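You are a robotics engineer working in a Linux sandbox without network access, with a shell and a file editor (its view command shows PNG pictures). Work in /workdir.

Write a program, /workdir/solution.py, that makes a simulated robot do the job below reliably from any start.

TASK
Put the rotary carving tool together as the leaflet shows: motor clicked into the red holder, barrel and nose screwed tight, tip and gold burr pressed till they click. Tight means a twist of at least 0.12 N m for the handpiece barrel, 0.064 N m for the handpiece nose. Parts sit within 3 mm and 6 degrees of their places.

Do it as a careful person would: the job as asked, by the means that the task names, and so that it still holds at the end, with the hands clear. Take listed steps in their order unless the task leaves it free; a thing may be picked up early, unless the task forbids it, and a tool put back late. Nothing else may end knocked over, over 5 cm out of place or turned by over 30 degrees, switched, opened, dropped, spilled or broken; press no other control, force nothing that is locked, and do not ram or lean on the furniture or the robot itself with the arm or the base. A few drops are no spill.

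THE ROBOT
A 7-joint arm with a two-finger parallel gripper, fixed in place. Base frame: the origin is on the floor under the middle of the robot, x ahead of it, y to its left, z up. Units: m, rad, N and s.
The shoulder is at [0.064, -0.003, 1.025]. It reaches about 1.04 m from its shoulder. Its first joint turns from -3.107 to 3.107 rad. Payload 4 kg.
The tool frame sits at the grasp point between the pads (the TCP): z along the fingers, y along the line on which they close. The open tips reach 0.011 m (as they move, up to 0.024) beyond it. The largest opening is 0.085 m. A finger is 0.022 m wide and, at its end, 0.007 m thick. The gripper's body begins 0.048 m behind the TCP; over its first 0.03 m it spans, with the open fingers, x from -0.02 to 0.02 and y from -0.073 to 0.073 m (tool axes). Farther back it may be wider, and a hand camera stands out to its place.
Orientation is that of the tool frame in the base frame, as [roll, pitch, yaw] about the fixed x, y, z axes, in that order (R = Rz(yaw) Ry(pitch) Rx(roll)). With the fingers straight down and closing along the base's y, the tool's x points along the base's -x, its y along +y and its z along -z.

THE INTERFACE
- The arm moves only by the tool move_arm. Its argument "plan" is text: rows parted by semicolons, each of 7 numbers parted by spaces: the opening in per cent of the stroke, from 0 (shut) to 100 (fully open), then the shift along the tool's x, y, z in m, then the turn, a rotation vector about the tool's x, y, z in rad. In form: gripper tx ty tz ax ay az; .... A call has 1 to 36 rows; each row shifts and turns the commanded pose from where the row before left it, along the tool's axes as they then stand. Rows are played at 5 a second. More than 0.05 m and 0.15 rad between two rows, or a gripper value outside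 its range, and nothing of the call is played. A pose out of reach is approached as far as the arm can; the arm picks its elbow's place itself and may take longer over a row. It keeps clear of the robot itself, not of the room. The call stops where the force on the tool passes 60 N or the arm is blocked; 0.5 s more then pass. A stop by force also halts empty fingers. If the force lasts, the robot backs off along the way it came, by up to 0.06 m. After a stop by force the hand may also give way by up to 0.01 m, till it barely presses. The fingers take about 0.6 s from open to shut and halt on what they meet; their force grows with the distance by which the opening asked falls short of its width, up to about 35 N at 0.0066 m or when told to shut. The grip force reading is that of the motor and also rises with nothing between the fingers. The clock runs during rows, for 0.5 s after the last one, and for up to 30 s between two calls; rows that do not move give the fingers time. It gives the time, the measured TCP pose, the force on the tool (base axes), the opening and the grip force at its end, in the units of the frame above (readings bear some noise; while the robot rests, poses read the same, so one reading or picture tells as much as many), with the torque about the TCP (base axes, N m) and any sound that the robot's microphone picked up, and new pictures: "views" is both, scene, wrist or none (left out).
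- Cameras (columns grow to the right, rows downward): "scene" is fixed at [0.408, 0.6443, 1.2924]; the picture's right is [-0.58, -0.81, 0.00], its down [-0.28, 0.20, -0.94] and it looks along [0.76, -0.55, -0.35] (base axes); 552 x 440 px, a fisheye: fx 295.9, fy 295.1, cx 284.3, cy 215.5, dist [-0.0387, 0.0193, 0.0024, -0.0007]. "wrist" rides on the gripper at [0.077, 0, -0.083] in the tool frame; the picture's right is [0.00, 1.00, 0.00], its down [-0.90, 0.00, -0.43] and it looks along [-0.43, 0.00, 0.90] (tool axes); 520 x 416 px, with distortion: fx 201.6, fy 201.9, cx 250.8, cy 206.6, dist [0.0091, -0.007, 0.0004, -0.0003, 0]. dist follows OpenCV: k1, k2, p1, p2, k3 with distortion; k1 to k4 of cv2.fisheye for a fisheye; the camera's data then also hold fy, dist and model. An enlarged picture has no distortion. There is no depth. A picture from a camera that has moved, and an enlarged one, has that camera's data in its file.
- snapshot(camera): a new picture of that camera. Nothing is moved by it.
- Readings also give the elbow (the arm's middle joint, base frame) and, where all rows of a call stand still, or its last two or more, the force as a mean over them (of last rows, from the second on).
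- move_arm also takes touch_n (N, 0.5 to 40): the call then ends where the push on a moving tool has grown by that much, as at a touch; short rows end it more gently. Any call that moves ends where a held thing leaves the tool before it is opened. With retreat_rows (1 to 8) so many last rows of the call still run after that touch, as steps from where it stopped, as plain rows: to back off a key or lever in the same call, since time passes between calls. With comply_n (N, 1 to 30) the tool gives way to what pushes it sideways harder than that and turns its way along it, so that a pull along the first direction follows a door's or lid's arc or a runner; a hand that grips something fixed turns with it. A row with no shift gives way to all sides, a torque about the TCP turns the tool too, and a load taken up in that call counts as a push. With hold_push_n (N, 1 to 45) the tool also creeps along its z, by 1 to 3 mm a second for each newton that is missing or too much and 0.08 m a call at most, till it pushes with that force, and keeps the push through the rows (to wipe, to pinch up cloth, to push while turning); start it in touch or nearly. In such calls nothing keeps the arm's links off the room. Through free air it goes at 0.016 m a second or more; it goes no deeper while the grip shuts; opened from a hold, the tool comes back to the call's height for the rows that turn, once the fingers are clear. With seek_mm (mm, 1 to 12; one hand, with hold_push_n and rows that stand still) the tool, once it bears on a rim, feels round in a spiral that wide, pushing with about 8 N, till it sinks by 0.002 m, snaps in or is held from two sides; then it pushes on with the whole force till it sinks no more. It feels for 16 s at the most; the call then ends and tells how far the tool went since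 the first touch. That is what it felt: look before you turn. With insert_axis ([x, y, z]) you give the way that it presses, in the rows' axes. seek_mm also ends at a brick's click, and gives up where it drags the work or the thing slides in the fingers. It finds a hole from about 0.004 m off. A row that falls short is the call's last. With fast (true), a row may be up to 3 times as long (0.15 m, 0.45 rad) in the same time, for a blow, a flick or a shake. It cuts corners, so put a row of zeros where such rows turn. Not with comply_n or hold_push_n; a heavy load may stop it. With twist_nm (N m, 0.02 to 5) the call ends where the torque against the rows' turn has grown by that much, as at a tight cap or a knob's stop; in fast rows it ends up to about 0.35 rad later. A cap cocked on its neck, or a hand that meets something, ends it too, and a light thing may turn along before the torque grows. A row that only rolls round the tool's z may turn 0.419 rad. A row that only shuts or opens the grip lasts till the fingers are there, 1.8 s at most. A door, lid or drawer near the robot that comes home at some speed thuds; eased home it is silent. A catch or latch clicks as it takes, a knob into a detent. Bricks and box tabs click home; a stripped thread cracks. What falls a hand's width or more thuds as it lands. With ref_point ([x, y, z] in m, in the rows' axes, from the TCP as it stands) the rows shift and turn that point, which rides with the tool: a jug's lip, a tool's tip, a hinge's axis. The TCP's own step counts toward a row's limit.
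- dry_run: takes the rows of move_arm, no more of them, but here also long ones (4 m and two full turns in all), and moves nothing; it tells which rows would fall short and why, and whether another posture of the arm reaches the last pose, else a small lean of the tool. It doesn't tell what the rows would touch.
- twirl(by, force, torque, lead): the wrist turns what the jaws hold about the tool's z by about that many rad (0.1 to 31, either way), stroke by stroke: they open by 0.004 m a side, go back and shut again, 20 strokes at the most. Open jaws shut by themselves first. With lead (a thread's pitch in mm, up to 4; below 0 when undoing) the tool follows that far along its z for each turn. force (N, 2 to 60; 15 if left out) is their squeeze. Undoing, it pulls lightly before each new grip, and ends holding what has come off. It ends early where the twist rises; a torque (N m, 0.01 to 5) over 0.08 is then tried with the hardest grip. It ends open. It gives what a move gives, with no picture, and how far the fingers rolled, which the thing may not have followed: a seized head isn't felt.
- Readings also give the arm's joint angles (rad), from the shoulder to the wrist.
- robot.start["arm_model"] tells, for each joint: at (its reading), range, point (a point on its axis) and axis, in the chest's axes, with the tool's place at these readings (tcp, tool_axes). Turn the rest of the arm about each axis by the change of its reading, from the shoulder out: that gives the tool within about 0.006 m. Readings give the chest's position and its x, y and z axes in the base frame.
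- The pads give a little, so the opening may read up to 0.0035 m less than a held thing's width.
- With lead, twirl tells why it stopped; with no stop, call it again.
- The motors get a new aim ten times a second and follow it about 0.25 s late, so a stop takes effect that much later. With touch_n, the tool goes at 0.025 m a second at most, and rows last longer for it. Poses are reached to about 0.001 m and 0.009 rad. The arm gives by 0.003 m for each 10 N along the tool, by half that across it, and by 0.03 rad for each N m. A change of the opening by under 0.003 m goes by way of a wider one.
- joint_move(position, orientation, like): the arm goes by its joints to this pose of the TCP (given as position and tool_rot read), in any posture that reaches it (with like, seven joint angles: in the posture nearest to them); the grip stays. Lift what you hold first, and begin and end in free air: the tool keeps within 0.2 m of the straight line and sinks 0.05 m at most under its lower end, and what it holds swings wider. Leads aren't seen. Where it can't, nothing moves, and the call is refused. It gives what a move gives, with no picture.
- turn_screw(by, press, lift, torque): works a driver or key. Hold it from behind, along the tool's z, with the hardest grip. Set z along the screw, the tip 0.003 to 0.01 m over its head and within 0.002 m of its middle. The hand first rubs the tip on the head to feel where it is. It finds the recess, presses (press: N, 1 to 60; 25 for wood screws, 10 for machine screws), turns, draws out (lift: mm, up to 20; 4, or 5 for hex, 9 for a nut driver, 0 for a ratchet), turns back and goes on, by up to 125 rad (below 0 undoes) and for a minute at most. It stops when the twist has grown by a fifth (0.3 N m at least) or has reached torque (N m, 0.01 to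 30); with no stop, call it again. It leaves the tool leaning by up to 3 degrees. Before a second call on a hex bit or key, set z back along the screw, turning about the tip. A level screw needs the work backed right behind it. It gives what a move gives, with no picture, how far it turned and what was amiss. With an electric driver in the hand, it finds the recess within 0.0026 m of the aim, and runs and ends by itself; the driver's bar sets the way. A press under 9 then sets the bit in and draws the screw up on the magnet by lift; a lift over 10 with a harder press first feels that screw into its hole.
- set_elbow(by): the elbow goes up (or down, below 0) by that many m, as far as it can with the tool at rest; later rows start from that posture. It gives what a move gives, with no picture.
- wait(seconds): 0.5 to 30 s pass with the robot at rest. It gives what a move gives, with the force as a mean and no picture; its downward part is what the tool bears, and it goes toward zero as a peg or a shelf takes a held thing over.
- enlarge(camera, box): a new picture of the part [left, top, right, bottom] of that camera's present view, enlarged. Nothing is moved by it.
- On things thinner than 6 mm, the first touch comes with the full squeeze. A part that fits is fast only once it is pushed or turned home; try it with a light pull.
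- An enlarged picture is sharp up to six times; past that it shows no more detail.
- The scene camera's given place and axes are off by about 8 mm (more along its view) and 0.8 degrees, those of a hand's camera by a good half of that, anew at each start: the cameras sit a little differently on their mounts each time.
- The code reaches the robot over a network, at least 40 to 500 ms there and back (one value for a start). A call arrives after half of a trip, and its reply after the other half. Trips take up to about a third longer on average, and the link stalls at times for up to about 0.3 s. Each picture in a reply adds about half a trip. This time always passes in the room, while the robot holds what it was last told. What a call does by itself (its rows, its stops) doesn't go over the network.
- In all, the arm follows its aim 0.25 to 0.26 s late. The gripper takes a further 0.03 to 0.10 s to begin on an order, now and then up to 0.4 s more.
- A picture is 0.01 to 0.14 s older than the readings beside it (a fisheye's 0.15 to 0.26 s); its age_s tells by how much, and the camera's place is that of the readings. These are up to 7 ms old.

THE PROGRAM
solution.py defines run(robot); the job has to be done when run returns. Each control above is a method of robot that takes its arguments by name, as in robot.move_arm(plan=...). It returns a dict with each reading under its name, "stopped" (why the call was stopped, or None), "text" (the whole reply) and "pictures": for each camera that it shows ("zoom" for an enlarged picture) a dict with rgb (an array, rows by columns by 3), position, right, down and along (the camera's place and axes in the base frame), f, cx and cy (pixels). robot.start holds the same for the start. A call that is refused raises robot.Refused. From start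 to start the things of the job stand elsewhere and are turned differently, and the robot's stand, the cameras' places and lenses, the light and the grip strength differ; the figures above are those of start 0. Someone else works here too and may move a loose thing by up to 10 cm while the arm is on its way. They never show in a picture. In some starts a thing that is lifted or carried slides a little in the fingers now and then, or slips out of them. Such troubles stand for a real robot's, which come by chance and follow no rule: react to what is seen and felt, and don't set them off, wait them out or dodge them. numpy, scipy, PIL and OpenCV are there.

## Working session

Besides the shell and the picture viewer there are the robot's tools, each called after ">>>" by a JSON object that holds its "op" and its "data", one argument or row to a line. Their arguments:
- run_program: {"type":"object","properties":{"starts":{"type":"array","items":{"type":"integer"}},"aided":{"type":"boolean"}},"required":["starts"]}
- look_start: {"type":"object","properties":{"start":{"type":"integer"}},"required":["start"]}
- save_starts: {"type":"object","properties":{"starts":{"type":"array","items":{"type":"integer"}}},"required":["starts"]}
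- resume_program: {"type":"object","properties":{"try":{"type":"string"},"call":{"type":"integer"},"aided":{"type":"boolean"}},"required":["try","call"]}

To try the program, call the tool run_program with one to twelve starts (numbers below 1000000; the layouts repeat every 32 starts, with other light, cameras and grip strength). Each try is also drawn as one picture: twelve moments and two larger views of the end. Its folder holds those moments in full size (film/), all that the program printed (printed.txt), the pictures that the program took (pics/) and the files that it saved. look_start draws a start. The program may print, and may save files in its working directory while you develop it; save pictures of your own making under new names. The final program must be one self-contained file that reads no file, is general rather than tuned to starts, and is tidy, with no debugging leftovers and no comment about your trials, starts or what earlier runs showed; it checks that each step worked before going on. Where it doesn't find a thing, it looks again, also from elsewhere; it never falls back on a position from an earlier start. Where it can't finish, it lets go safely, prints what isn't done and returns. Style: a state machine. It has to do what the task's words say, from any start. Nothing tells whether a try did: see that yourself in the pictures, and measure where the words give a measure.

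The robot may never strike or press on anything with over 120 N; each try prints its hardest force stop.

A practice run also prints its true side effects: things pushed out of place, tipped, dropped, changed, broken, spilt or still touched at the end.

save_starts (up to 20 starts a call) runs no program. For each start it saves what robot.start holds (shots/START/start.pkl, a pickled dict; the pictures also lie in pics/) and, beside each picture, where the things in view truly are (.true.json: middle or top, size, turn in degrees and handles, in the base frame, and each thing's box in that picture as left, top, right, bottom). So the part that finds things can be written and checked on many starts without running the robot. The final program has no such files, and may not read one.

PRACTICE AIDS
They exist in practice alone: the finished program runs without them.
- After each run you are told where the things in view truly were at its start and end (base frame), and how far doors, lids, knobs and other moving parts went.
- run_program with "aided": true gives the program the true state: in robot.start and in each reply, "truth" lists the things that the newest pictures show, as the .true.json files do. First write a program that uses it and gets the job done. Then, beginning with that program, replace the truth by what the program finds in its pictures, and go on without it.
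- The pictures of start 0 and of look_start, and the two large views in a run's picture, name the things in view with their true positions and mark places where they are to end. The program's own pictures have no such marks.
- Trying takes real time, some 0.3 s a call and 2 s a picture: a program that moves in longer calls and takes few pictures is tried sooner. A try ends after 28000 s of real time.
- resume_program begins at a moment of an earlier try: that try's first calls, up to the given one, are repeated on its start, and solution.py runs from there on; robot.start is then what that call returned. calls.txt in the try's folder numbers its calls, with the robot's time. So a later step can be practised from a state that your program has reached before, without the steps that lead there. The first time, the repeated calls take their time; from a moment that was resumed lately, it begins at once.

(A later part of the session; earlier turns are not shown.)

```bash
cd /workdir && cat src/h_job.py dev/hook.py dev/mk.sh dev/lib.py dev/show.py dev/crops2.py
```

```text
# ---------------------------------------------------------------- the state machine

class Trouble(Exception):
    """The job cannot go on."""


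class Job:
    """Each state is a method that does its work, checks it and returns the next state."""

    CLEAR = 0.10            # height over the table above which nothing loose stands
    SLACK = 0.016           # how much wider than a part the fingers come down
    SEEN = 0.25             # least score of a part in a close-up

    def __init__(self, robot):
        self.robot = robot
        self.arm = Arm(robot)
        self.eye = Eye(robot, self.arm)
        self.holder = None
        self.scene = None
        self.part = PARTS[0]
        self.held = None        # the part's pose in the tool frame
        self.stance = None      # yaw and lean of the planned grasp
        self.views = []
        self.target = None      # the part's pose when it is home
        self.tries = collections.Counter()

    def run(self):
        state = self.find_holder
        try:
            while state:
                state = state()
        except (Trouble, self.robot.Refused) as trouble:
            self.give_up(trouble)

    def count(self, what, limit):
        """Note one more attempt at something for the present part; returns the earlier ones."""
        self.tries[self.part, what] += 1
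        if self.tries[self.part, what] > limit:
            raise Trouble(f'could not {what} ({self.part.name})')
        return self.tries[self.part, what] - 1

    # -- moving about

    def hang(self):
        """How far the fingers or the held part reach below the TCP."""
        foot = (self.arm.tool.R @ self.held.p)[2] if self.held else 0.0
        return max(0.028, -foot)

    def travel(self, goal):
        """Go up, over everything on the table and down to the goal."""
        arm = self.arm
        clear = self.scene.table + self.CLEAR + self.hang()
        height = max(clear, self.scene.stack_top() + 0.012 + self.hang(), goal.p[2])
        legs = [arm.within_reach(Pose(arm.tool.p, arm.aim), level) for level in (clear, height)
                if level > arm.tool.p[2] + 3 * MM]
        legs += [arm.within_reach(goal, height), goal]
        return all(arm.move(leg) for leg in legs[:-1]) and arm.move(goal, step=0.025, rest=4)

    def viewpoint(self, point, height, yaw, lean=0.0, aside=0.0, below=0.0):
        """The reachable pose nearest to this way of looking at the point."""
        poses = (self.eye.pose_to_see(point, height, yaw + change, lean + more, aside, below)
                 for more in (0, 0.15, 0.3) for change in sorted(span(1.5, 0.1), key=abs))
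        pose = next(filter(self.arm.reaches, poses), None)
        if pose is None:
            raise Trouble('a place to look from is out of reach')
        return pose

    def look_at(self, pose, shape, margin):
        return self.eye.close_up(pose.apply([UP * 0, UP * shape.height]), shape.radius + margin)

    # -- states

    def find_holder(self):
        arm = self.arm
        for bearing, reach in ((0, 0.42), (0.3, 0.48), (-0.3, 0.48), (0.9, 0.42), (-0.9, 0.42)):
            point = arm.shoulder + upright([0, 0, 0], bearing).apply([reach, 0, 0.07])
            arm.move(Pose(point, hand_down(bearing - 0.35)), rest=4)
            for guess in red_patches(self.eye.close_up(arm.tool.p, 1.0))[:4]:
                self.holder, score = match_holder(self.eye.close_up(guess, 0.075), guess)
                if score > 0.5:
                    return self.calibrate
        raise Trouble('the red holder is not to be seen')

    def calibrate(self):
        self.count('calibrate the camera', 2)
        middle = self.holder.p + 0.02 * UP
        views = []
        for yaw, lean, height, aside in ((-0.9, 0, 0.19, 0.6), (-0.5, 0, 0.19, -0.6), (-0.5, 0.3, 0.13, 0),
                                         (-1.7, 0, 0.13, 0), (-3.0, -0.25, 0.14, 0), (-4.5, 0, 0.13, 0),
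                                         (-5.6, 0, 0.23, 0)):
            self.arm.move(self.viewpoint(middle, self.holder.p[2] + height,
                                         self.arm.bearing(middle) + yaw, lean, aside), rest=4)
            views.append(self.eye.close_up(middle, 0.058))
        mount, holder = fit_mount(views, self.eye.mount, self.holder)
        if np.median([agreement(HOLDER, [view], holder) for view in views]) < 0.5:
            return self.find_holder
        self.eye.mount = mount
        self.scene = Scene(holder, self.arm.shoulder)
        return self.survey

    def survey(self):
        """Find all loose things; each further survey for a part looks from other sides."""
        scene, arm = self.scene, self.arm
        attempt = self.count('find the part', 6)
        arm.opening = STROKE
        views = []
        for yaw in ((0.4, -0.4), (-0.9, 0.9), (-0.2, -1.6))[attempt % 3]:
            self.travel(self.viewpoint(scene.holder.p, scene.table + 0.31, scene.frame.yaw + yaw, 0.15, 0, 0.35))
            views.append(self.eye.mosaic(scene.area(), 2.8))
        scene.update(views)
        return self.approach if self.part in scene.places else self.survey

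    def shape(self):
        return KEYED_MOTOR if self.part.shape is MOTOR else self.part.shape

    def locate(self, views, place, within):
        """Fit the part near the place where it is thought to stand."""
        shape, floor = self.shape(), self.scene.floor(self.part)
        yaws = span(math.pi / 6, 0.04) if shape is KEYED_MOTOR else [0]
        offsets = grid(span(within, 0.6 * MM), span(within, 0.6 * MM), [0])
        pose, _ = search(shape, views, [place.turned(UP * yaw) for yaw in yaws], offsets, 0.6 * MM, floor)
        tilt = 0.03 if self.part.stored else 0
        pose = refine(shape, views, pose, [2 * MM, 2 * MM, 0, tilt, tilt, 0.05], floor=floor)
        return pose, agreement(shape, views, pose, floor)

    def approach(self):
        part, scene, arm = self.part, self.scene, self.arm
        self.count('get near the part', 10)
        if part not in scene.places:
            return self.survey
        place, opening = scene.places[part], part.width + self.SLACK
        stances = grid(np.arange(0, 2 * math.pi, 0.13), span(0.48, 0.08))
        poses = [grasp_pose(part, place, *stance) for stance in stances]
        rise = max(0.0, scene.table + self.CLEAR - place.p[2])
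        best = choose(arm, poses, opening, scene.obstacles(part), rise)
        if best is None:
            return self.survey
        self.stance = stances[best]
        arm.opening = opening
        self.travel(poses[best].shifted(UP * max(rise - part.grip, part.shape.height - part.grip + 0.015)))
        self.views = [self.look_at(place, part.shape, 0.022)]
        scene.places[part], score = self.locate(self.views, place, 0.009)
        if score < self.SEEN or colour_fit(part.shape, self.views, scene.places[part], scene.table) < 0.4:
            return self.survey
        return self.grasp

    def grasp(self):
        part, scene, arm = self.part, self.scene, self.arm
        self.count('grasp the part', 7)
        goal = grasp_pose(part, scene.places[part], *self.stance)
        arm.move(goal.shifted(UP * (arm.tool.p[2] - goal.p[2])))
        if not arm.move(goal.shifted(UP * 3 * MM), step=0.005, rest=3, touch_n=4):
            return self.survey
        view = self.look_at(scene.places[part], part.shape, 0.008)
        place, _ = self.locate(self.views + [view], scene.places[part], 1.2 * MM)
        if agreement(part.shape, [view], place, scene.floor(part)) < self.SEEN:
            return self.survey
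        arm.settle(grasp_pose(part, place, *self.stance), tolerance=0.6 * MM)
        arm.grip(0.0)
        if not self.is_holding():
            arm.grip(part.width + self.SLACK)
            return self.survey
        self.held = between_pads(arm.tool.inverse() * place)
        del scene.places[part]
        return self.carry

    def is_holding(self):
        return -3.8 * MM < self.arm.width - self.part.width < 2 * MM

    def tool_for(self, pose):
        """Tool poses that put the held part at the pose, for the turns about its axis that fit."""
        step = math.pi / 3 if self.part.shape is MOTOR else math.pi / 24
        return [pose.turned(UP * yaw) * self.held.inverse() for yaw in np.arange(0, 2 * math.pi - 0.01, step)]

    def carry(self):
        part, scene, arm = self.part, self.scene, self.arm
        arm.shift(UP * 0.025, step=0.006)
        poses = self.tool_for(scene.on_axis(part.seat))
        rise = part.entry - part.seat + 0.008
        best = choose(arm, poses, part.width + self.SLACK, scene.obstacles(part, stack=False), rise)
        if best is None:
            raise Trouble(f'the hand cannot get the {part.name} to the holder')
        if self.is_holding():
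            self.travel(poses[best].shifted(UP * rise))
        return self.align if self.is_holding() else self.recover

    def align(self):
        """Measure the part in the fingers and what it goes onto, and bring them into line."""
        part, scene, arm = self.part, self.scene, self.arm
        self.count('line the part up', 12)
        if not self.is_holding():
            return self.recover
        expected = arm.tool * self.held
        view = self.look_at(expected, part.shape, 0.014)
        pose, score = fit_held(self.shape(), view, expected)
        if score < self.SEEN:
            return self.align
        self.held = arm.tool.inverse() * pose
        goal = min(self.tool_for(scene.on_axis(part.entry + 3 * MM)),
                   key=lambda tool: np.linalg.norm(turn_vector(tool.R @ arm.aim.T)))
        arm.settle(goal, self.held.p)
        return self.insert if self.is_holding() else self.recover

    def depth(self):
        """How far the held part's foot is above its seat."""
        return self.arm.tool.apply(self.held.p)[2] - self.scene.table - self.part.seat

    def insert(self):
        part, arm = self.part, self.arm
        attempt = self.count('get the part in', 5)
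        arm.heard = ''
        for _ in range(3):
            before = self.depth()
            arm.push(6, 1.2 + (before - part.play) / 0.016)
            if self.depth() < part.play + 1.5 * MM or before - self.depth() < 2 * MM:
                break
        if self.depth() > part.play + 1.5 * MM and attempt >= 1:
            arm.push(10, 1.0, seek_mm=3)
        if not self.is_holding():
            return self.recover
        if self.depth() > part.play + 1.5 * MM:
            arm.shift(UP * (part.entry - part.seat + 0.008 - self.depth()), step=0.006, rest=3)
            return self.align
        return {'click': self.press, 'screw': self.screw, 'slide': self.release}[part.fastening]

    def press(self):
        for force in (18, 26, 34):
            if 'snap' not in self.arm.heard:
                self.arm.push(force, 1.6)
        return self.release

    def let_go(self, opening):
        self.arm.push(1, 1.2)
        self.arm.grip(opening)
        self.held = None

    def screw(self):
        part, scene, arm = self.part, self.scene, self.arm
        self.count('screw the part tight', 3)
        if self.held:
            self.let_go(part.width + 0.008)
        place = scene.on_axis(part.seat + part.play)
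        arm.settle(grasp_pose(part, place, split_hand(arm.aim)[0], 0.0))
        for _ in range(4):
            arm.twirl(by=25, force=20, torque=part.torque, lead=1.0)
            if arm.stopped:
                break
        return self.release

    def release(self):
        if self.held:
            self.let_go(self.part.width + self.SLACK)
        self.arm.opening = 0.06
        self.arm.shift(UP * 0.012, step=0.004, rest=4)
        return self.verify

    def verify(self):
        part, scene = self.part, self.scene
        seat = scene.on_axis(part.seat)
        view = self.look_at(seat, part.shape, 0.012)
        floor = seat.p[2] + part.sunk
        offsets = grid(span(MM, 0.5 * MM), span(MM, 0.5 * MM), np.arange(-4 * MM, 0.03, 0.5 * MM))
        pose, score = search(part.shape, [view], [seat], offsets, 0.5 * MM, floor)
        pose = refine(part.shape, [view], pose, [2 * MM, 2 * MM, 2 * MM, 0.01, 0.01, 0], floor=floor)
        scene.built[part] = seat
        if part is PARTS[-1]:
            return self.finish
        self.part = PARTS[len(scene.built)]
        return self.approach

    def recover(self):
        """The part has left the fingers: get clear and look for it."""
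        self.held = None
        self.arm.grip(self.part.width + self.SLACK)
        return self.survey

    def finish(self):
        scene = self.scene
        self.arm.opening = STROKE
        self.travel(self.viewpoint(scene.holder.p, scene.table + 0.31, scene.frame.yaw - 0.4, 0.15))
        print('The carving tool is put together.')

    def give_up(self, trouble):
        done = self.scene.built if self.scene else ()
        print(f'Stopped: {trouble}. Not done:', ', '.join(part.name for part in PARTS if part not in done))


def run(robot):
    Job(robot).run()


# ---- development hooks
import pickle, time, traceback, zlib
np.set_printoptions(suppress=True, linewidth=200, precision=2)
LOG = []; NOW = {'job': None, 'state': '', 'truth': {}}
TRUE = dict(zip([p.name for p in PARTS], ['handpiece motor', 'drive coupling', 'collet spindle', 'handpiece barrel', 'ribbed lock ring', 'handpiece nose', 'nose tip', 'gold ball burr']))
def say(*a):
    with open('log.txt', 'a') as f: print(*a, file=f)
_vi = View.__init__
def _view(self, picture, tool, width, mount):
    _vi(self, picture, tool, width, mount); j = NOW['job']; self.id = len(LOG)
    pic = {k: picture[k] for k in ('f', 'cx', 'cy')}; pic['png'] = cv2.imencode('.png', picture['rgb'])[1]
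    LOG.append(dict(pic=pic, tool=(tool.p, tool.R), width=width, mount=(mount.p, mount.R), state=NOW['state'], part=j.part.name,
                    held=j.held and (j.held.p, j.held.R), truth=dict(NOW['truth']), fits=[]))
View.__init__ = _view
def _truth(reply):
    for t in reply.get('truth') or []: NOW['truth'][t['name']] = t
_en = Eye.enlarge
def _enlarge(self, middle, zoom):
    size = np.round(self.size / zoom); corner = np.round(np.clip(middle - size / 2, 0, self.size - size))
    r = self.robot.enlarge(camera='wrist', box=[int(v) for v in (*corner, *(corner + size))]); _truth(r); return r['pictures']['zoom']
Eye.enlarge = _enlarge
SH = {id(v): k for k, v in list(globals().items()) if isinstance(v, (Shape, Panel))}
_rf = refine
def refine(shape, views, pose, *a, **k):
    out = _rf(shape, views, pose, *a, **k)
    if NOW['state'] not in ('survey', 'calibrate', 'find_holder'):
        j = NOW['job']; t = NOW['truth'].get(TRUE[j.part.name]); v = views[-1]; fl = k.get('floor', -math.inf)
        LOG[v.id]['fits'].append((SH.get(id(shape)), out.p, out.R, fl))
        say('      fit', v.id, SH.get(id(shape)), 'moved(tool)', (out.p - pose.p) @ v.tool.R * 1e3, 'tilt', out.axis[:2] * 57.3, 'rel holder', (out.p - j.scene.holder.p) * 1e3, 'score %.2f' % agreement(shape, [v], out, fl),
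            *(['| true err', (out.apply(UP * shape.height / 2) - t['centre']) * 1e3, 'tilt', t['tilt'], 'dyaw %.1f' % wrap(math.degrees(out.yaw) - t['yaw'], 60)] if t else []))
    return out
_pl = Arm.play
def _play(self, steps, **o):
    p0 = self.tool.p; self.heard, h = '', self.heard
    ok = _pl(self, steps, **o); j = NOW['job']
    if o or self.stopped or self.heard:
        say('      play', len(steps), {k: v for k, v in o.items() if k != 'insert_axis'}, 'went', (self.tool.p - p0) * 1e3, 'F', self.force, 'w %.4f' % self.width,
            *(['foot', (self.tool.apply(j.held.p) - j.scene.on_axis(j.part.seat).p) * 1e3] if j.held else []), self.stopped or '', self.heard)
    self.heard = h + self.heard
    return ok
Arm.play = _play
_tw = Arm.twirl
def _twirl(self, **o):
    p0 = self.tool.p; _tw(self, **o)
    say('      twirl', o, 'went', (self.tool.p - p0) * 1e3, [l for l in self.reply['text'].split('\n') if l.split(':')[0] not in ('position', 'tool_rot', 'grasp_force', 'joint angles', 'elbow', 'chest position', 'chest axes', 'pictures')])
Arm.twirl = _twirl
_up = Scene.update
def _update(self, views):
    _up(self, views)
    for p in PARTS:
        if p in self.built: continue
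        t = NOW['truth'].get(TRUE[p.name]); q = self.places.get(p)
        say('      seen', p.name, q and q.p * 1e3, np.array(sorted([o[0] for o in self.options if o[1] is p])[::-1]), *(['err', (q.apply(UP * p.shape.height / 2) - t['centre']) * 1e3] if t and q else [t and (t['centre'], t['tilt'])]))
    say('      leaflet', self.leaflet.apply([0.0965, 0, 0]) * 1e3, NOW['truth'].get('carving tool leaflet', {}).get('centre'), 'block', self.block and self.block.p * 1e3, NOW['truth'].get('burr block', {}).get('centre'))
Scene.update = _update
def _state(name):
    f = getattr(Job, name)
    def g(self):
        NOW['state'] = name; a = self.arm
        say('%s %s t=%.0f' % (name.upper(), self.part.name, a.reply['t']), 'tool', a.tool.p * 1e3, 'j', np.array(a.reply['joint angles']), 'w %.4f' % a.width, *(['stance', self.stance] if name == 'grasp' else []))
        SEQ.append(name[:3] if name != 'approach' else '|' + self.part.name)
        return f(self)
    setattr(Job, name, g)
SEQ = []
for _n in STATES_ if 'STATES_' in globals() else 'find_holder calibrate survey approach grasp carry align insert press screw release verify recover finish set_down turn_over regrip inspect'.split():
    if hasattr(Job, _n): _state(_n)
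def run(robot):
    job = NOW['job'] = Job(robot); t0 = time.process_time()
    try: job.run()
    except Exception: say(traceback.format_exc()); print(traceback.format_exc()[-600:])
    print(' '.join(SEQ).replace('gra car ali ins', '*').replace(' rel ver', '.'), 'cpu %.0f' % (time.process_time() - t0))
    s = job.scene
    pickle.dump(dict(log=LOG, mount=(job.eye.mount.p, job.eye.mount.R), holder=s and (s.holder.p, s.holder.R)), open('d.pkl', 'wb'))
cd /workdir; cat src/[a-h]_*.py > final.py; if [ "$1" = final ]; then cp final.py solution.py; else cat final.py dev/hook.py $@ > solution.py; fi; python3 -c "exec(open('/workdir/solution.py').read())"
import sys,pickle,time,glob,os
ROOT='/workdir/'
for f in sorted(glob.glob(ROOT+'src/[a-h]_*.py')): exec(compile(open(f).read(),f,'exec'))
np.set_printoptions(suppress=True,linewidth=200,precision=3)
NAMES={'handpiece motor':MOTOR,'drive coupling':COUPLING,'collet spindle':SPINDLE,'handpiece barrel':BARREL,'ribbed lock ring':RING,'handpiece nose':NOSE,'nose tip':TIP,'gold ball burr':BURR}
def draw(v,Ps,im=None,col=(0,255,0),sc=1):
    im=cv2.resize(v.rgb,None,fx=sc,fy=sc,interpolation=cv2.INTER_CUBIC) if im is None else im
    for p in (v.project(Ps)+.5)*sc-.5:
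        if np.all(np.abs(p)<1e4): cv2.circle(im,(int(p[0]*16),int(p[1]*16)),10,col,-1,cv2.LINE_AA,4)
    return im
def tile(ims,cols,out='/tmp/v.png',sc=1,rot=True):
    h=max(i.shape[0] for i in ims); w=max(i.shape[1] for i in ims)
    o=np.zeros((h*((len(ims)+cols-1)//cols),w*cols,3),np.uint8)
    for k,i in enumerate(ims): o[k//cols*h:k//cols*h+i.shape[0],k%cols*w:k%cols*w+i.shape[1]]=i[::-1,::-1] if rot else i
    cv2.imwrite(out,cv2.resize(o,None,fx=sc,fy=sc,interpolation=cv2.INTER_AREA)[...,::-1])
def load(run):
    d=[run+'/d.pkl'] if os.path.exists(run) else glob.glob(f'/workdir/runs/{run}/d.pkl') or glob.glob(f'/workdir/runs/{run}*/d.pkl')
    return pickle.load(open(d[0],'rb'))
def mkview(D,i):
    e=D['log'][i]; p=dict(e['pic']); p['rgb']=cv2.imdecode(p['png'],1)
    return View(p,Pose(*e['tool']),e['width'],Pose(*(D['mount'] if e['state']=='calibrate' else e['mount'])))
def bright(im,g=0.7): return np.clip(255*(im/255.)**g,0,255).astype(np.uint8)
exec(open('/workdir/dev/lib.py').read())
D=load(sys.argv[1]); cols=int(sys.argv[2]); sc=float(sys.argv[3]); ims=[]
for a in sys.argv[4:]:
    i=int(a.rstrip('r')); v=mkview(D,i); k=max(1,sc); im=cv2.resize(bright(v.rgb),None,fx=k,fy=k,interpolation=cv2.INTER_CUBIC)
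    if not a.endswith('r'):
        for n,p,R,fl in D['log'][i]['fits'][-1:]: draw(v,visible_edges(globals()[n],Pose(p,R),v,fl)[0],im,sc=k)
    ims.append(im)
tile(ims,cols,sc=min(sc,1))
exec(open('/workdir/dev/lib.py').read())
ims=[]; DD=[load(r) for r in sys.argv[3:]]
for part in sys.argv[1].split(','):
  for D in DD:
    for st in sys.argv[2].split(','):
        over=st.endswith('+'); st=st.rstrip('+')
        ids=[i for i,e in enumerate(D['log']) if e['part']==part and e['state']==st and e['fits']]
        if not ids: continue
        i=ids[-1]; v=mkview(D,i); n,p,R,fl=D['log'][i]['fits'][-1]; sh=globals()[n]; q=Pose(p,R)
        uv=v.project(q.apply(sh.surface())); sc=min(400/np.ptp(uv[:,1]),290/np.ptp(uv[:,0])); uv*=sc
        im=cv2.resize(bright(v.rgb,.6),None,fx=sc,fy=sc,interpolation=cv2.INTER_CUBIC)
        if over:
            for p in (v.project(visible_edges(sh,q,v,fl)[0])+.5)*sc-.5: cv2.circle(im,(int(p[0]*16),int(p[1]*16)),20,(0,255,0),-1,cv2.LINE_AA,4)
        lo=np.maximum(uv.min(0)-15,0).astype(int); hi=(uv.max(0)+15).astype(int)
        ims.append(im[lo[1]:hi[1],lo[0]:hi[0]])
tile(ims,6)
```

```bash
cd /workdir && sh dev/mk.sh final && cat runs/020_start17/log.txt | cut -c1-260 | sed -n 1,140p
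```

```text
FIND_HOLDER motor t=0 tool [ 383.9  265.4 1095.4] j [ 0.58  0.26 -0.14  1.4   0.04  1.49  2.42] w 0.0852
CALIBRATE motor t=3 tool [ 478.7    0.7 1094.9] j [ 0.06  0.25  0.09  1.41 -0.03  1.49  2.82] w 0.0852
SURVEY motor t=32 tool [561.2  90.5 970.1] j [ 0.83  0.82  1.32  1.42 -0.79  1.49 -1.74] w 0.0852
      seen motor [510.37 203.36 740.03] [0.51 0.5 ] err [0.37 0.36 0.53]
      seen coupling [461.14 222.59 740.03] [0.57] err [0.14 0.59 0.03]
      seen spindle [758.86 132.34 751.03] [0.48 0.48] err [-0.14 -0.66  0.53]
      seen barrel [587.79  59.66 740.03] [0.43 0.42] err [0.79 0.66 0.03]
      seen lock ring [351.99  56.17 740.03] [0.33 0.25 0.25] err [-348.01  -26.83   -0.47]
      seen nose [691.68 -18.62 740.03] [0.57 0.23 0.23 0.22] err [-0.32  0.38  0.03]
      seen tip [640.19 338.28 740.03] [0.5  0.23] err [0.19 0.28 0.03]
      seen gold burr [824.98  86.89 744.03] [0.63] err [-0.02 -0.11  0.03]
      leaflet [834.56 365.03 740.03] [0.827, 0.366, 0.873] block [792.46 109.18 740.03] [0.792, 0.11, 0.75]
APPROACH motor t=47 tool [ 594.5  138.7 1049.5] j [ 0.89  0.78  1.44  1.26 -0.89  1.59 -2.4 ] w 0.0852
      fit 11 KEYED_MOTOR moved(tool) [ 0.1  -0.07 -0.  ] tilt [-0. -0.] rel holder [-90.64  54.88  -0.  ] score 0.57 | true err [0.31 0.25 0.53] tilt 0 dyaw 1.1
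GRASP motor t=82 tool [510.1 203.  864.2] j [ 1.11  1.    1.36  1.64 -1.01  1.36 -2.35] w 0.0441 stance [0.39 0.  ]
      play 18 {'touch_n': 4} went [ -2.    0.7 -67.3] F [-0.03 -0.21  0.04] w 0.0441  
      fit 12 KEYED_MOTOR moved(tool) [0.07 0.15 0.  ] tilt [-0. -0.] rel holder [-90.76  54.98  -0.  ] score 0.39 | true err [0.19 0.36 0.53] tilt 0 dyaw 1.5
CARRY motor t=97 tool [510.1 203.5 792.9] j [ 1.09  1.11  1.27  1.7  -1.12  1.25 -2.29] w 0.0275
ALIGN motor t=105 tool [599.4 148.9 832.9] j [ 0.83  1.08  1.22  1.4  -1.01  1.35 -2.03] w 0.0273
      fit 13 KEYED_MOTOR moved(tool) [ 0.66  0.28 -0.  ] tilt [0.42 0.19] rel holder [-2.2   0.32 40.  ] score 0.26 | true err [ 0.04 -0.17  2.53] tilt 0 dyaw 2.4
INSERT motor t=108 tool [600.9 148.5 829.4] j [ 0.83  1.08  1.2   1.41 -1.01  1.32 -1.95] w 0.0273
      play 12 {'hold_push_n': 6} went [-0.2  0.  -3.4] F [-1.73 -0.09  4.34] w 0.0273 foot [-0.5   0.01 21.1 ]  
      play 11 {'hold_push_n': 6} went [0. 0. 0.] F [-1.9  -0.19  5.06] w 0.0273 foot [-0.5   0.01 21.1 ]  
ALIGN motor t=115 tool [600.7 148.5 830.8] j [ 0.83  1.07  1.2   1.41 -1.    1.32 -1.95] w 0.0273
      fit 14 KEYED_MOTOR moved(tool) [-0.04 -0.1  -0.  ] tilt [-0.11  0.12] rel holder [-0.4  -0.04 37.9 ] score 0.24 | true err [-0.53 -0.57  2.43] tilt 0 dyaw 2.4
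ALIGN motor t=115 tool [600.7 148.5 830.8] j [ 0.83  1.07  1.2   1.41 -1.    1.32 -1.95] w 0.0273
      fit 15 KEYED_MOTOR moved(tool) [-0.04 -0.11 -0.  ] tilt [-0.13  0.09] rel holder [-0.4  -0.04 37.9 ] score 0.24 | true err [-0.54 -0.6   2.43] tilt 0 dyaw 2.4
ALIGN motor t=115 tool [600.7 148.5 830.8] j [ 0.83  1.07  1.2   1.41 -1.    1.32 -1.95] w 0.0273
      fit 16 KEYED_MOTOR moved(tool) [-0.04 -0.1  -0.  ] tilt [-0.12  0.1 ] rel holder [-0.41 -0.04 37.9 ] score 0.23 | true err [-0.54 -0.58  2.43] tilt 0 dyaw 2.4
ALIGN motor t=115 tool [600.7 148.5 830.8] j [ 0.83  1.07  1.2   1.41 -1.    1.32 -1.95] w 0.0273
      fit 17 KEYED_MOTOR moved(tool) [-0.05 -0.11 -0.  ] tilt [-0.16  0.07] rel holder [-0.39 -0.04 37.9 ] score 0.25 | true err [-0.55 -0.61  2.43] tilt 0 dyaw 2.3
ALIGN motor t=115 tool [600.7 148.5 830.8] j [ 0.83  1.07  1.2   1.41 -1.    1.32 -1.95] w 0.0273
      fit 18 KEYED_MOTOR moved(tool) [-0.03 -0.1  -0.  ] tilt [-0.1   0.13] rel holder [-0.41 -0.04 37.9 ] score 0.24 | true err [-0.53 -0.57  2.43] tilt 0 dyaw 2.4
ALIGN motor t=115 tool [600.7 148.5 830.8] j [ 0.83  1.07  1.2   1.41 -1.    1.32 -1.95] w 0.0273
      fit 19 KEYED_MOTOR moved(tool) [-0.05 -0.11 -0.  ] tilt [-0.15  0.07] rel holder [-0.39 -0.04 37.9 ] score 0.24 | true err [-0.54 -0.61  2.43] tilt 0 dyaw 2.3
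ALIGN motor t=115 tool [600.7 148.5 830.8] j [ 0.83  1.07  1.2   1.41 -1.    1.32 -1.95] w 0.0273
      fit 20 KEYED_MOTOR moved(tool) [-0.04 -0.1  -0.  ] tilt [-0.14  0.07] rel holder [-0.4  -0.04 37.9 ] score 0.24 | true err [-0.55 -0.61  2.43] tilt 0 dyaw 2.4
ALIGN motor t=115 tool [600.7 148.5 830.8] j [ 0.83  1.07  1.2   1.41 -1.    1.32 -1.95] w 0.0273
      fit 21 KEYED_MOTOR moved(tool) [-0.04 -0.11 -0.  ] tilt [-0.12  0.11] rel holder [-0.4  -0.04 37.9 ] score 0.23 | true err [-0.53 -0.59  2.43] tilt 0 dyaw 2.3
ALIGN motor t=115 tool [600.7 148.5 830.8] j [ 0.83  1.07  1.2   1.41 -1.    1.32 -1.95] w 0.0273
      fit 22 KEYED_MOTOR moved(tool) [-0.03 -0.11 -0.  ] tilt [-0.1   0.12] rel holder [-0.4  -0.04 37.9 ] score 0.25 | true err [-0.52 -0.58  2.43] tilt 0 dyaw 2.4
INSERT motor t=121 tool [600.9 148.5 829.4] j [ 0.83  1.07  1.2   1.41 -1.01  1.32 -1.94] w 0.0273
      play 12 {'hold_push_n': 6} went [ -0.3  -0.1 -11.8] F [-0.64 -0.17  1.8 ] w 0.0273 foot [-0.5  -0.15 12.7 ]  
      play 8 {'hold_push_n': 6} went [ 0.2 -0.1 -3.5] F [-0.21 -0.22  3.37] w 0.0273 foot [-0.3  -0.25  9.2 ]  
      play 7 {'hold_push_n': 6} went [ 0.1  0.1 -2.8] F [-0.29 -0.12  3.55] w 0.0273 foot [-0.27 -0.22  6.4 ]  
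      play 5 {'hold_push_n': 10, 'seek_mm': 3} went [ 0.4  0.1 -3.5] F [-0.6   0.26  4.42] w 0.0273 foot [ 0.09 -0.08  2.9 ] stopped in row 5: it sank and bears again, or is held from two sides; the commanded pose is now the measured one heard: snap
PRESS motor t=130 tool [601.3 148.5 807.8] j [ 0.82  1.1   1.17  1.42 -1.03  1.29 -1.93] w 0.0273
RELEASE motor t=130 tool [601.3 148.5 807.8] j [ 0.82  1.1   1.17  1.42 -1.03  1.29 -1.93] w 0.0273
      play 6 {'hold_push_n': 1} went [0. 0. 0.] F [ 0.3   0.04 -0.05] w 0.0273 foot [ 0.09 -0.08  2.9 ]  
VERIFY motor t=135 tool [601.3 149.  818.6] j [ 0.82  1.09  1.18  1.41 -1.01  1.3  -1.94] w 0.0606
      fit 23 MOTOR moved(tool) [-0.31 -0.04  0.13] tilt [-0.26 -0.  ] rel holder [ 0.75  0.69 11.37] score 0.55 | true err [ 0.52  1.07 -1.11] tilt 0 dyaw 1.9
APPROACH coupling t=135 tool [601.3 149.  818.6] j [ 0.82  1.09  1.18  1.41 -1.01  1.3  -1.94] w 0.0606
      fit 24 COUPLING moved(tool) [ 0.11  0.23 -0.  ] tilt [-0. -0.] rel holder [-140.05   74.29   -0.  ] score 0.64 | true err [-0.1   0.67  0.03] tilt 0 dyaw 20.0
GRASP coupling t=142 tool [462.1 222.9 864.6] j [ 1.24  0.9   1.3   1.76 -0.93  1.24 -2.04] w 0.0283 stance [0.78 0.  ]
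      play 23 {'touch_n': 4} went [ -1.5   0.2 -93.1] F [ 0.14 -0.1  -0.27] w 0.0283  
      fit 25 COUPLING moved(tool) [ 0.11  0.08 -0.  ] tilt [-0. -0.] rel holder [-140.18   74.28   -0.  ] score 0.57 | true err [-0.23  0.66  0.03] tilt 0 dyaw 20.2
CARRY coupling t=152 tool [461.2 222.6 769.2] j [ 1.18  1.04  1.16  1.84 -1.11  1.08 -1.92] w 0.0127
ALIGN coupling t=159 tool [600.9 149.5 868.6] j [ 0.82  1.02  1.2   1.36 -0.94  1.38 -1.99] w 0.0127
      fit 26 COUPLING moved(tool) [-0.18  0.16  0.  ] tilt [-0.51 -0.4 ] rel holder [-0.3   1.13 99.4 ] score 0.59 | true err [-0.44  0.44  0.42] tilt 0 dyaw 21.2
INSERT coupling t=171 tool [602.  148.5 862.3] j [ 0.81  1.03  1.2   1.35 -0.94  1.38 -2.  ] w 0.0127
      play 9 {'hold_push_n': 6} went [ -0.2   0.4 -11.9] F [-0.71  0.08  2.61] w 0.0127 foot [0.37 0.3  0.2 ]  
RELEASE coupling t=174 tool [601.8 148.9 850.4] j [ 0.81  1.04  1.19  1.36 -0.95  1.36 -2.  ] w 0.0127
      play 6 {'hold_push_n': 1} went [0. 0. 0.] F [-0.26  0.06  1.6 ] w 0.0127 foot [0.35 0.28 0.2 ]  
VERIFY coupling t=179 tool [602.1 148.7 861.8] j [ 0.81  1.03  1.19  1.35 -0.93  1.38 -2.01] w 0.0599
      fit 27 COUPLING moved(tool) [ 0.47 -0.01 -0.3 ] tilt [0.19 0.3 ] rel holder [ 0.68  0.67 80.3 ] score 0.66 | true err [ 0.66  1.1  -0.67] tilt 0 dyaw -24.0
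APPROACH spindle t=179 tool [602.1 148.7 861.8] j [ 0.81  1.03  1.19  1.35 -0.93  1.38 -2.01] w 0.0599
      fit 28 SPINDLE moved(tool) [ 0.27 -0.17 -0.02] tilt [0.28 0.05] rel holder [158.27 -15.65  11.  ] score 0.59 | true err [ 0.4  -0.24  0.53] tilt 0 dyaw -25.0
GRASP spindle t=186 tool [757.7 132.  866.5] j [ 0.45  1.23  1.19  0.64 -1.09  1.56 -2.88] w 0.0229 stance [0.13 0.08]
      play 15 {'touch_n': 4} went [ -1.7   1.  -53.4] F [-0.14 -0.05  0.22] w 0.0229  
      fit 29 SPINDLE moved(tool) [ 0.11  0.01 -0.01] tilt [0.18 0.12] rel holder [158.16 -15.66  11.  ] score 0.56 | true err [ 0.23 -0.2   0.53] tilt 0 dyaw -25.0
CARRY spindle t=195 tool [758.1 132.7 811.4] j [ 0.48  1.29  1.19  0.72 -1.13  1.47 -2.84] w 0.0068
ALIGN spindle t=204 tool [599.5 148.7 909.6] j [ 0.89  0.96  1.32  1.42 -0.98  1.39 -2.45] w 0.0068
      fit 30 SPINDLE moved(tool) [ 0.32  0.05 -0.01] tilt [0.19 0.11] rel holder [ -0.54   0.72 109.19] score 0.60 | true err [ 0.54  0.17 -0.28] tilt 0 dyaw -24.3
INSERT spindle t=208 tool [599.8 148.2 904.3] j [ 0.89  0.97  1.31  1.43 -0.99  1.38 -2.45] w 0.0068
      play 9 {'hold_push_n': 6} went [  0.5  -0.4 -12.1] F [-0.5  -0.01  2.75] w 0.0068 foot [ 0.23 -0.06 -0.71]  
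RELEASE spindle t=211 tool [600.3 147.8 892.2] j [ 0.88  0.98  1.3   1.45 -1.    1.35 -2.44] w 0.0068
      play 6 {'hold_push_n': 1} went [-0.1  0.1  0.1] F [-0.36 -0.19  1.52] w 0.0068 foot [ 0.16 -0.08 -0.61]  
VERIFY spindle t=216 tool [600.6 147.5 905.3] j [ 0.88  0.96  1.31  1.43 -0.98  1.38 -2.45] w 0.0601
      fit 31 SPINDLE moved(tool) [-0.11 -0.08  0.14] tilt [0.03 0.04] rel holder [ 0.13 -0.05 92.37] score 0.63 | true err [ 0.11  0.36 -0.1 ] tilt 0 dyaw -17.1
APPROACH barrel t=216 tool [600.6 147.5 905.3] j [ 0.88  0.96  1.31  1.43 -0.98  1.38 -2.45] w 0.0601
      fit 32 BARREL moved(tool) [ 0.38  0.03 -0.  ] tilt [-0.  0.] rel holder [-13.51 -88.84  -0.  ] score 0.49 | true err [0.44 0.54 0.03] tilt 0 dyaw 0.1
GRASP barrel t=223 tool [589.2  58.7 864.8] j [ 0.72  0.99  1.23  1.49 -0.94  1.34 -2.16] w 0.0371 stance [0.39 0.  ]
      play 18 {'touch_n': 4} went [  0.8   0.4 -66.9] F [ 0.1  -0.01 -0.26] w 0.0371  
      fit 33 BARREL moved(tool) [-0.07  0.09 -0.  ] tilt [-0.  0.] rel holder [-13.48 -88.73   0.  ] score 0.46 | true err [0.47 0.65 0.03] tilt 0 dyaw -4.8
CARRY barrel t=236 tool [587.8  60.  793.4] j [ 0.7   1.09  1.16  1.55 -1.04  1.22 -2.1 ] w 0.0215
ALIGN barrel t=243 tool [600.7 148.5 971.1] j [ 0.81  0.91  1.28  1.19 -0.85  1.59 -2.42] w 0.0215
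      fit 34 BARREL moved(tool) [-0.51  0.34  0.02] tilt [-0.13 -0.26] rel holder [ -0.35   0.24 177.68] score 0.52 | true err [ 0.55  0.51 -0.3 ] tilt 0 dyaw -3.3
INSERT barrel t=249 tool [600.7 148.9 965.3] j [ 0.82  0.93  1.31  1.2  -0.87  1.59 -2.43] w 0.0215
      play 35 {'hold_push_n': 6} went [  0.1   1.2 -79.6] F [ 0.04 -0.08 -0.53] w 0.0215 foot [-0.2   1.34 18.28]  
      play 10 {'hold_push_n': 6} went [  0.7  -0.9 -15. ] F [ 0.93 -0.96  1.98] w 0.0215 foot [0.62 0.43 3.28]  
SCREW barrel t=259 tool [601.5 149.2 870.7] j [ 0.83  1.02  1.23  1.35 -0.94  1.4  -2.37] w 0.0215
      play 6 {'hold_push_n': 1} went [0. 0. 0.] F [ 2.51 -1.5   1.1 ] w 0.0215 foot [0.62 0.43 3.28]  
      twirl {'by': 25, 'force': 20, 'torque': 0.18, 'lead': 1.0} went [ 0.5 -0.2 -2. ] ['t: 333.3', 'ft_force: [-0.5, -0.7, -0.4]', 'mean force: [0.02, -0.01, -0.12]', 'torque: [-0.02, 0.01, -0.03]', 'gripper_width: 0.0319', 'fingers rolled: 16.057', 'strokes:
      twirl {'by': 25, 'force': 20, 'torque': 0.18, 'lead': 1.0} went [-0.2  0.1  0.1] ['t: 358.5', 'ft_force: [0.0, -0.5, 0.4]', 'mean force: [-0.12, 0.19, 0.05]', 'torque: [-0.05, -0.01, 0.04]', 'gripper_width: 0.0319', 'fingers rolled: 2.548', 'strokes: 3',
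RELEASE barrel t=358 tool [601.1 148.6 868.4] j [ 0.59  0.8   0.62  1.36 -0.48  1.12 -2.25] w 0.0319
VERIFY barrel t=361 tool [601.2 148.5 879.9] j [ 0.6   0.79  0.62  1.34 -0.47  1.15 -2.26] w 0.0599
      fit 35 BARREL moved(tool) [ 0.39  0.1  -0.35] tilt [0.03 0.17] rel holder [ 0.65  0.78 72.84] score 0.47 | true err [ 0.61  1.24 -1.13] tilt 0 dyaw 9.0
APPROACH lock ring t=361 tool [601.2 148.5 879.9] j [ 0.6   0.79  0.62  1.34 -0.47  1.15 -2.26] w 0.0599
      fit 36 RING moved(tool) [-0.03  0.01  0.  ] tilt [-0.  0.] rel holder [-257.94 -100.59    0.  ] score 0.15 | true err [-356.99  -35.21   -0.47] tilt 0 dyaw -25.0
SURVEY lock ring t=368 tool [353.8  56.1 864.5] j [ 0.74  0.31  0.69  2.26 -0.33  0.66 -2.17] w 0.0432
      seen lock ring [352.81  56.26 740.03] [0.37] err [-347.19  -26.74   -0.47]
      seen nose [691.9  -18.91 740.03] [0.56 0.33] err [-0.1   0.09  0.03]
      seen tip [640.28 337.73 740.03] [0.49] err [ 0.28 -0.27  0.03]
      seen gold burr [824.92  86.69 744.03] [0.6] err [-0.08 -0.31  0.03]
      leaflet [832.79 363.26 740.03] [0.827, 0.366, 0.873] block [792.4  108.99 740.03] [0.792, 0.11, 0.75]
APPROACH lock ring t=383 tool [ 594.3  139.7 1050.3] j [ 0.74  0.58  0.91  1.25 -0.53  1.39 -2.63] w 0.0850
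      fit 39 RING moved(tool) [-0.08 -0.22 -0.  ] tilt [0. 0.] rel holder [-255.78 -100.69    0.  ] score 0.13 | true err [-354.83  -35.31   -0.47] tilt 0 dyaw -25.0
SURVEY lock ring t=414 tool [351.9  55.3 863.4] j [ 0.88  0.36  0.9   2.27 -0.45  0.69 -2.42] w 0.0439
      seen lock ring None [] ([0.7, 0.083, 0.755], 0)
      seen nose [692.1  -18.78 740.03] [0.59] err [0.1  0.22 0.03]
      seen tip [640.33 337.92 740.03] [0.46 0.31 0.31 0.22] err [ 0.33 -0.08  0.03]
      seen gold burr [824.88  86.99 744.03] [0.58] err [-0.12 -0.01  0.03]
      leaflet [828.55 374.79 740.03] [0.827, 0.366, 0.873] block [792.36 109.28 740.03] [0.792, 0.11, 0.75]
SURVEY lock ring t=441 tool [ 608.   139.5 1050.7] j [ 0.59  0.75  1.03  0.99 -0.77  1.72 -1.26] w 0.0852
      seen lock ring None [] ([0.7, 0.083, 0.755], 0)
      seen nose [691.45 -18.56 740.03] [0.58] err [-0.55  0.44  0.03]
      seen tip [639.79 338.16 740.03] [0.51] err [-0.21  0.16  0.03]
      seen gold burr [824.62  87.04 744.03] [0.6  0.59] err [-0.38  0.04  0.03]
      leaflet [836.33 370.33 740.03] [0.827, 0.366, 0.873] block [791.42 110.35 740.03] [0.792, 0.11, 0.75]
SURVEY lock ring t=482 tool [ 589.5  151.5 1050.2] j [ 0.52  0.55  0.3   1.13 -0.03  1.42  2.06] w 0.0852
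      seen lock ring [352.72  55.67 740.03] [0.31] err [-347.28  -27.33   -0.47]
      seen nose [691.78 -18.92 740.03] [0.56 0.26] err [-0.22  0.08  0.03]
      seen tip [640.06 337.92 740.03] [0.51] err [ 0.06 -0.08  0.03]
      seen gold burr [824.88  86.8  744.03] [0.62] err [-0.12 -0.2   0.03]
      leaflet [833.84 365.95 740.03] [0.827, 0.366, 0.873] block [791.68 109.1  740.03] [0.792, 0.11, 0.75]
APPROACH lock ring t=520 tool [ 594.4  139.5 1049.5] j [ 0.88  0.76  1.38  1.25 -0.84  1.57 -2.43] w 0.0852
      fit 46 RING moved(tool) [-0.13  0.09  0.  ] tilt [0. 0.] rel holder [-256.54  -98.58   -0.  ] score 0.14 | true err [-355.59  -33.2    -0.47] tilt 0 dyaw -25.0
SURVEY lock ring t=550 tool [354.1  56.2 863.2] j [ 1.17  0.65  1.45  2.27 -0.83  0.97 -1.95] w 0.0435
      seen lock ring None [] ([0.7, 0.083, 0.755], 0)
      seen nose [691.47 -18.63 740.03] [0.58] err [-0.53  0.37  0.03]
      seen tip [639.98 338.03 740.03] [0.45 0.33 0.33] err [-0.02  0.03  0.03]
      seen gold burr [824.53  87.1  744.03] [0.58] err [-0.47  0.1   0.03]
      leaflet [828.55 374.79 740.03] [0.827, 0.366, 0.873] block [792.01 109.39 740.03] [0.792, 0.11, 0.75]
SURVEY lock ring t=565 tool [ 608.7  139.1 1050.2] j [ 0.59  0.76  1.05  0.99 -0.79  1.74 -1.26] w 0.0854
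      seen lock ring None [] ([0.7, 0.083, 0.755], 0)
      seen nose [691.41 -18.98 740.03] [0.58] err [-0.59  0.02  0.03]
      seen tip [639.92 337.7  740.03] [0.52] err [-0.08 -0.3   0.03]
      seen gold burr [824.8   86.55 744.03] [0.6] err [-0.2  -0.45  0.03]
      leaflet [834.88 365.08 740.03] [0.827, 0.366, 0.873] block [791.59 108.85 740.03] [0.792, 0.11, 0.75]
SURVEY lock ring t=605 tool [ 590.3  151.3 1049.4] j [ 0.52  0.56  0.32  1.12 -0.04  1.42  2.08] w 0.0854
```

>>> {"op": "run_program", "data": {
  "starts": [7]
}}

```text
start 7: the program ran to its end; ended at 623 s after 251 calls; force stops 0; side effects: hp tip is still touched; picture: runs/021_start7/film.png
truly, at the start (base frame, m): drive coupling middle [0.601, 0.001, 0.75], turned 12.0 degrees; collet spindle middle [0.787, -0.017, 0.789], turned -90.0 degrees; ribbed lock ring middle [0.586, 0.075, 0.755], turned -82.0 degrees; handpiece motor middle [0.77, 0.17, 0.779], turned 130.0 degrees; handpiece barrel middle [0.559, 0.284, 0.764], turned 136.0 degrees; handpiece nose middle [0.709, 0.18, 0.765], turned -50.0 degrees; nose tip middle [0.639, 0.098, 0.745], turned -68.0 degrees; gold ball burr middle [0.787, -0.097, 0.77], turned -90.0 degrees; blue taper burr middle [0.787, -0.057, 0.771], turned -90.0 degrees; burr block middle [0.787, -0.057, 0.75], turned -90.0 degrees
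truly, at the end (base frame, m): collet spindle middle [0.73, 0.08, 0.871], turned -91.0 degrees; ribbed lock ring middle [0.73, 0.08, 0.839], turned -81.0 degrees; handpiece motor middle [0.73, 0.08, 0.792], turned 148.0 degrees; handpiece barrel middle [0.73, 0.08, 0.838], turned 136.0 degrees; handpiece nose middle [0.73, 0.08, 0.879], turned -44.0 degrees; nose tip middle [0.731, 0.079, 0.923], turned -41.0 degrees; blue taper burr middle [0.787, -0.057, 0.771], turned -90.0 degrees; burr block middle [0.787, -0.057, 0.75], turned -90.0 degrees; carving tool leaflet middle [1.014, 0.061, 0.873], turned -89.0 degrees; blue plug middle [0.886, -0.26, 0.747], turned -90.0 degrees
Stopped: could not line the part up (tip). Not done: tip, gold burr
```

```bash
cd /workdir && ls runs/021_start7 runs/021_start7/pics | tail -40; tail -25 runs/021_start7/calls.txt | cut -c1-220
```

```text
225_zoom.json
225_zoom.png
232_zoom.json
232_zoom.png
237_zoom.json
237_zoom.png
240_zoom.json
240_zoom.png
248_zoom.json
248_zoom.png
260_zoom.json
260_zoom.png
265_zoom.json
265_zoom.png
268_zoom.json
268_zoom.png
276_zoom.json
276_zoom.png
277_zoom.json
277_zoom.png
278_zoom.json
278_zoom.png
279_zoom.json
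279_zoom.png
280_zoom.json
280_zoom.png
281_zoom.json
281_zoom.png
282_zoom.json
282_zoom.png
283_zoom.json
283_zoom.png
284_zoom.json
284_zoom.png
285_zoom.json
285_zoom.png
286_zoom.json
286_zoom.png
287_zoom.json
287_zoom.png
227 599.4 s move_arm
228 601.8 s move_arm
229 601.9 s enlarge
230 603.0 s move_arm
231 608.2 s move_arm
232 608.3 s enlarge
233 610.0 s move_arm
234 611.4 s move_arm
235 613.2 s move_arm
236 614.5 s move_arm
237 615.9 s move_arm
238 617.3 s move_arm
239 618.9 s move_arm
240 619.0 s enlarge
241 619.4 s enlarge
242 619.7 s enlarge
243 620.1 s enlarge
244 620.4 s enlarge
245 620.8 s enlarge
246 621.1 s enlarge
247 621.5 s enlarge
248 621.9 s enlarge
249 622.2 s enlarge
250 622.6 s enlarge
251 623.0 s enlarge
```

View /workdir/runs/021_start7/film.png

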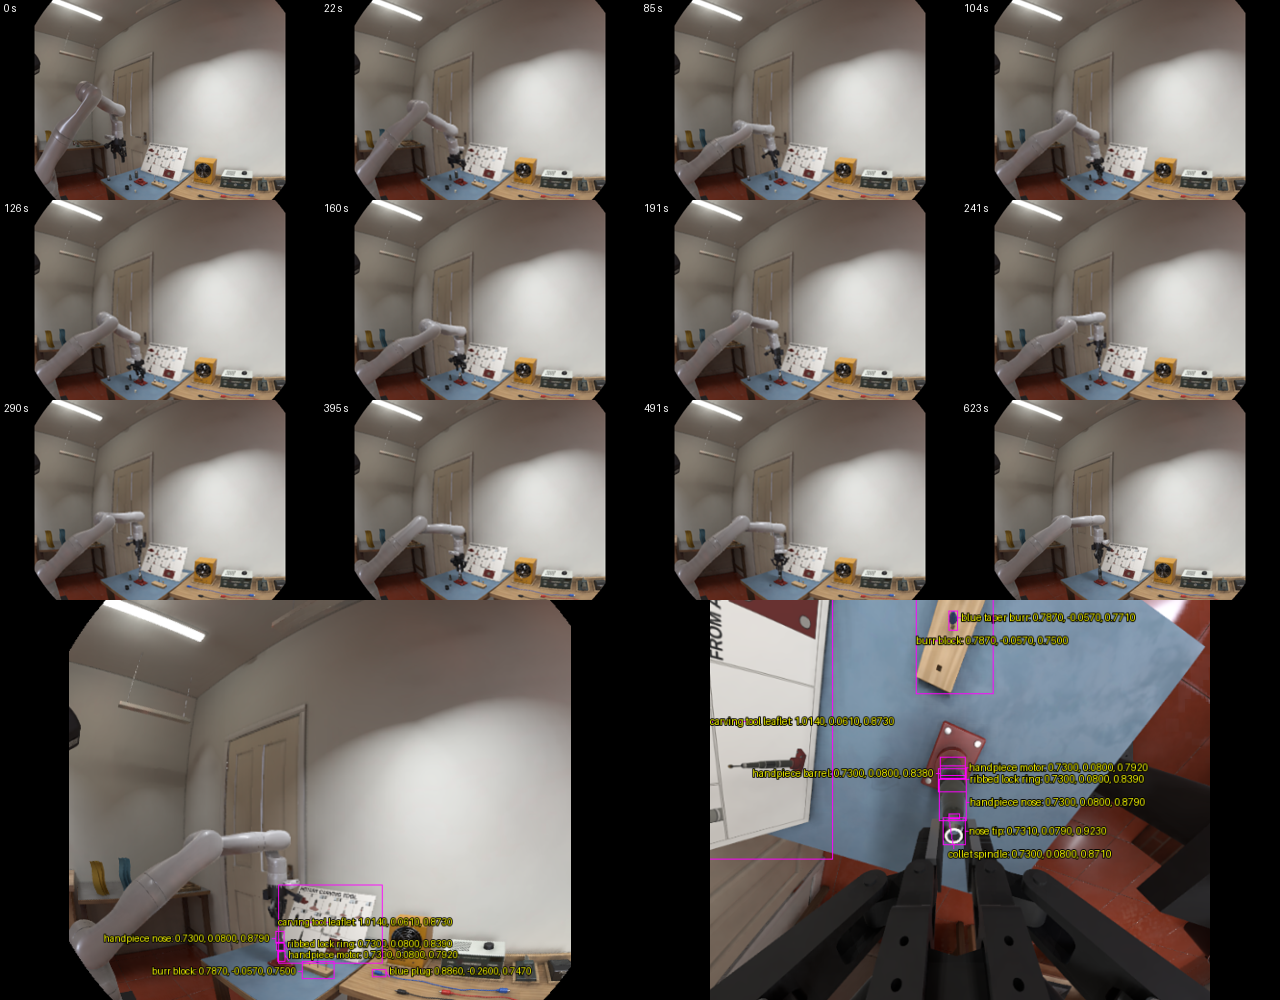

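```bash
cd /workdir && python3 -c "
import cv2,numpy as np
ims=[cv2.imread('runs/021_start7/pics/%d_zoom.png'%k) for k in (265,268,276,287)]
ims=[(255*(i/255.)**.7).astype(np.uint8) for i in ims]
cv2.imwrite('/tmp/v.png',np.vstack([np.hstack(ims[:2]),np.hstack(ims[2:])]))"
```

```text
(no output)
```

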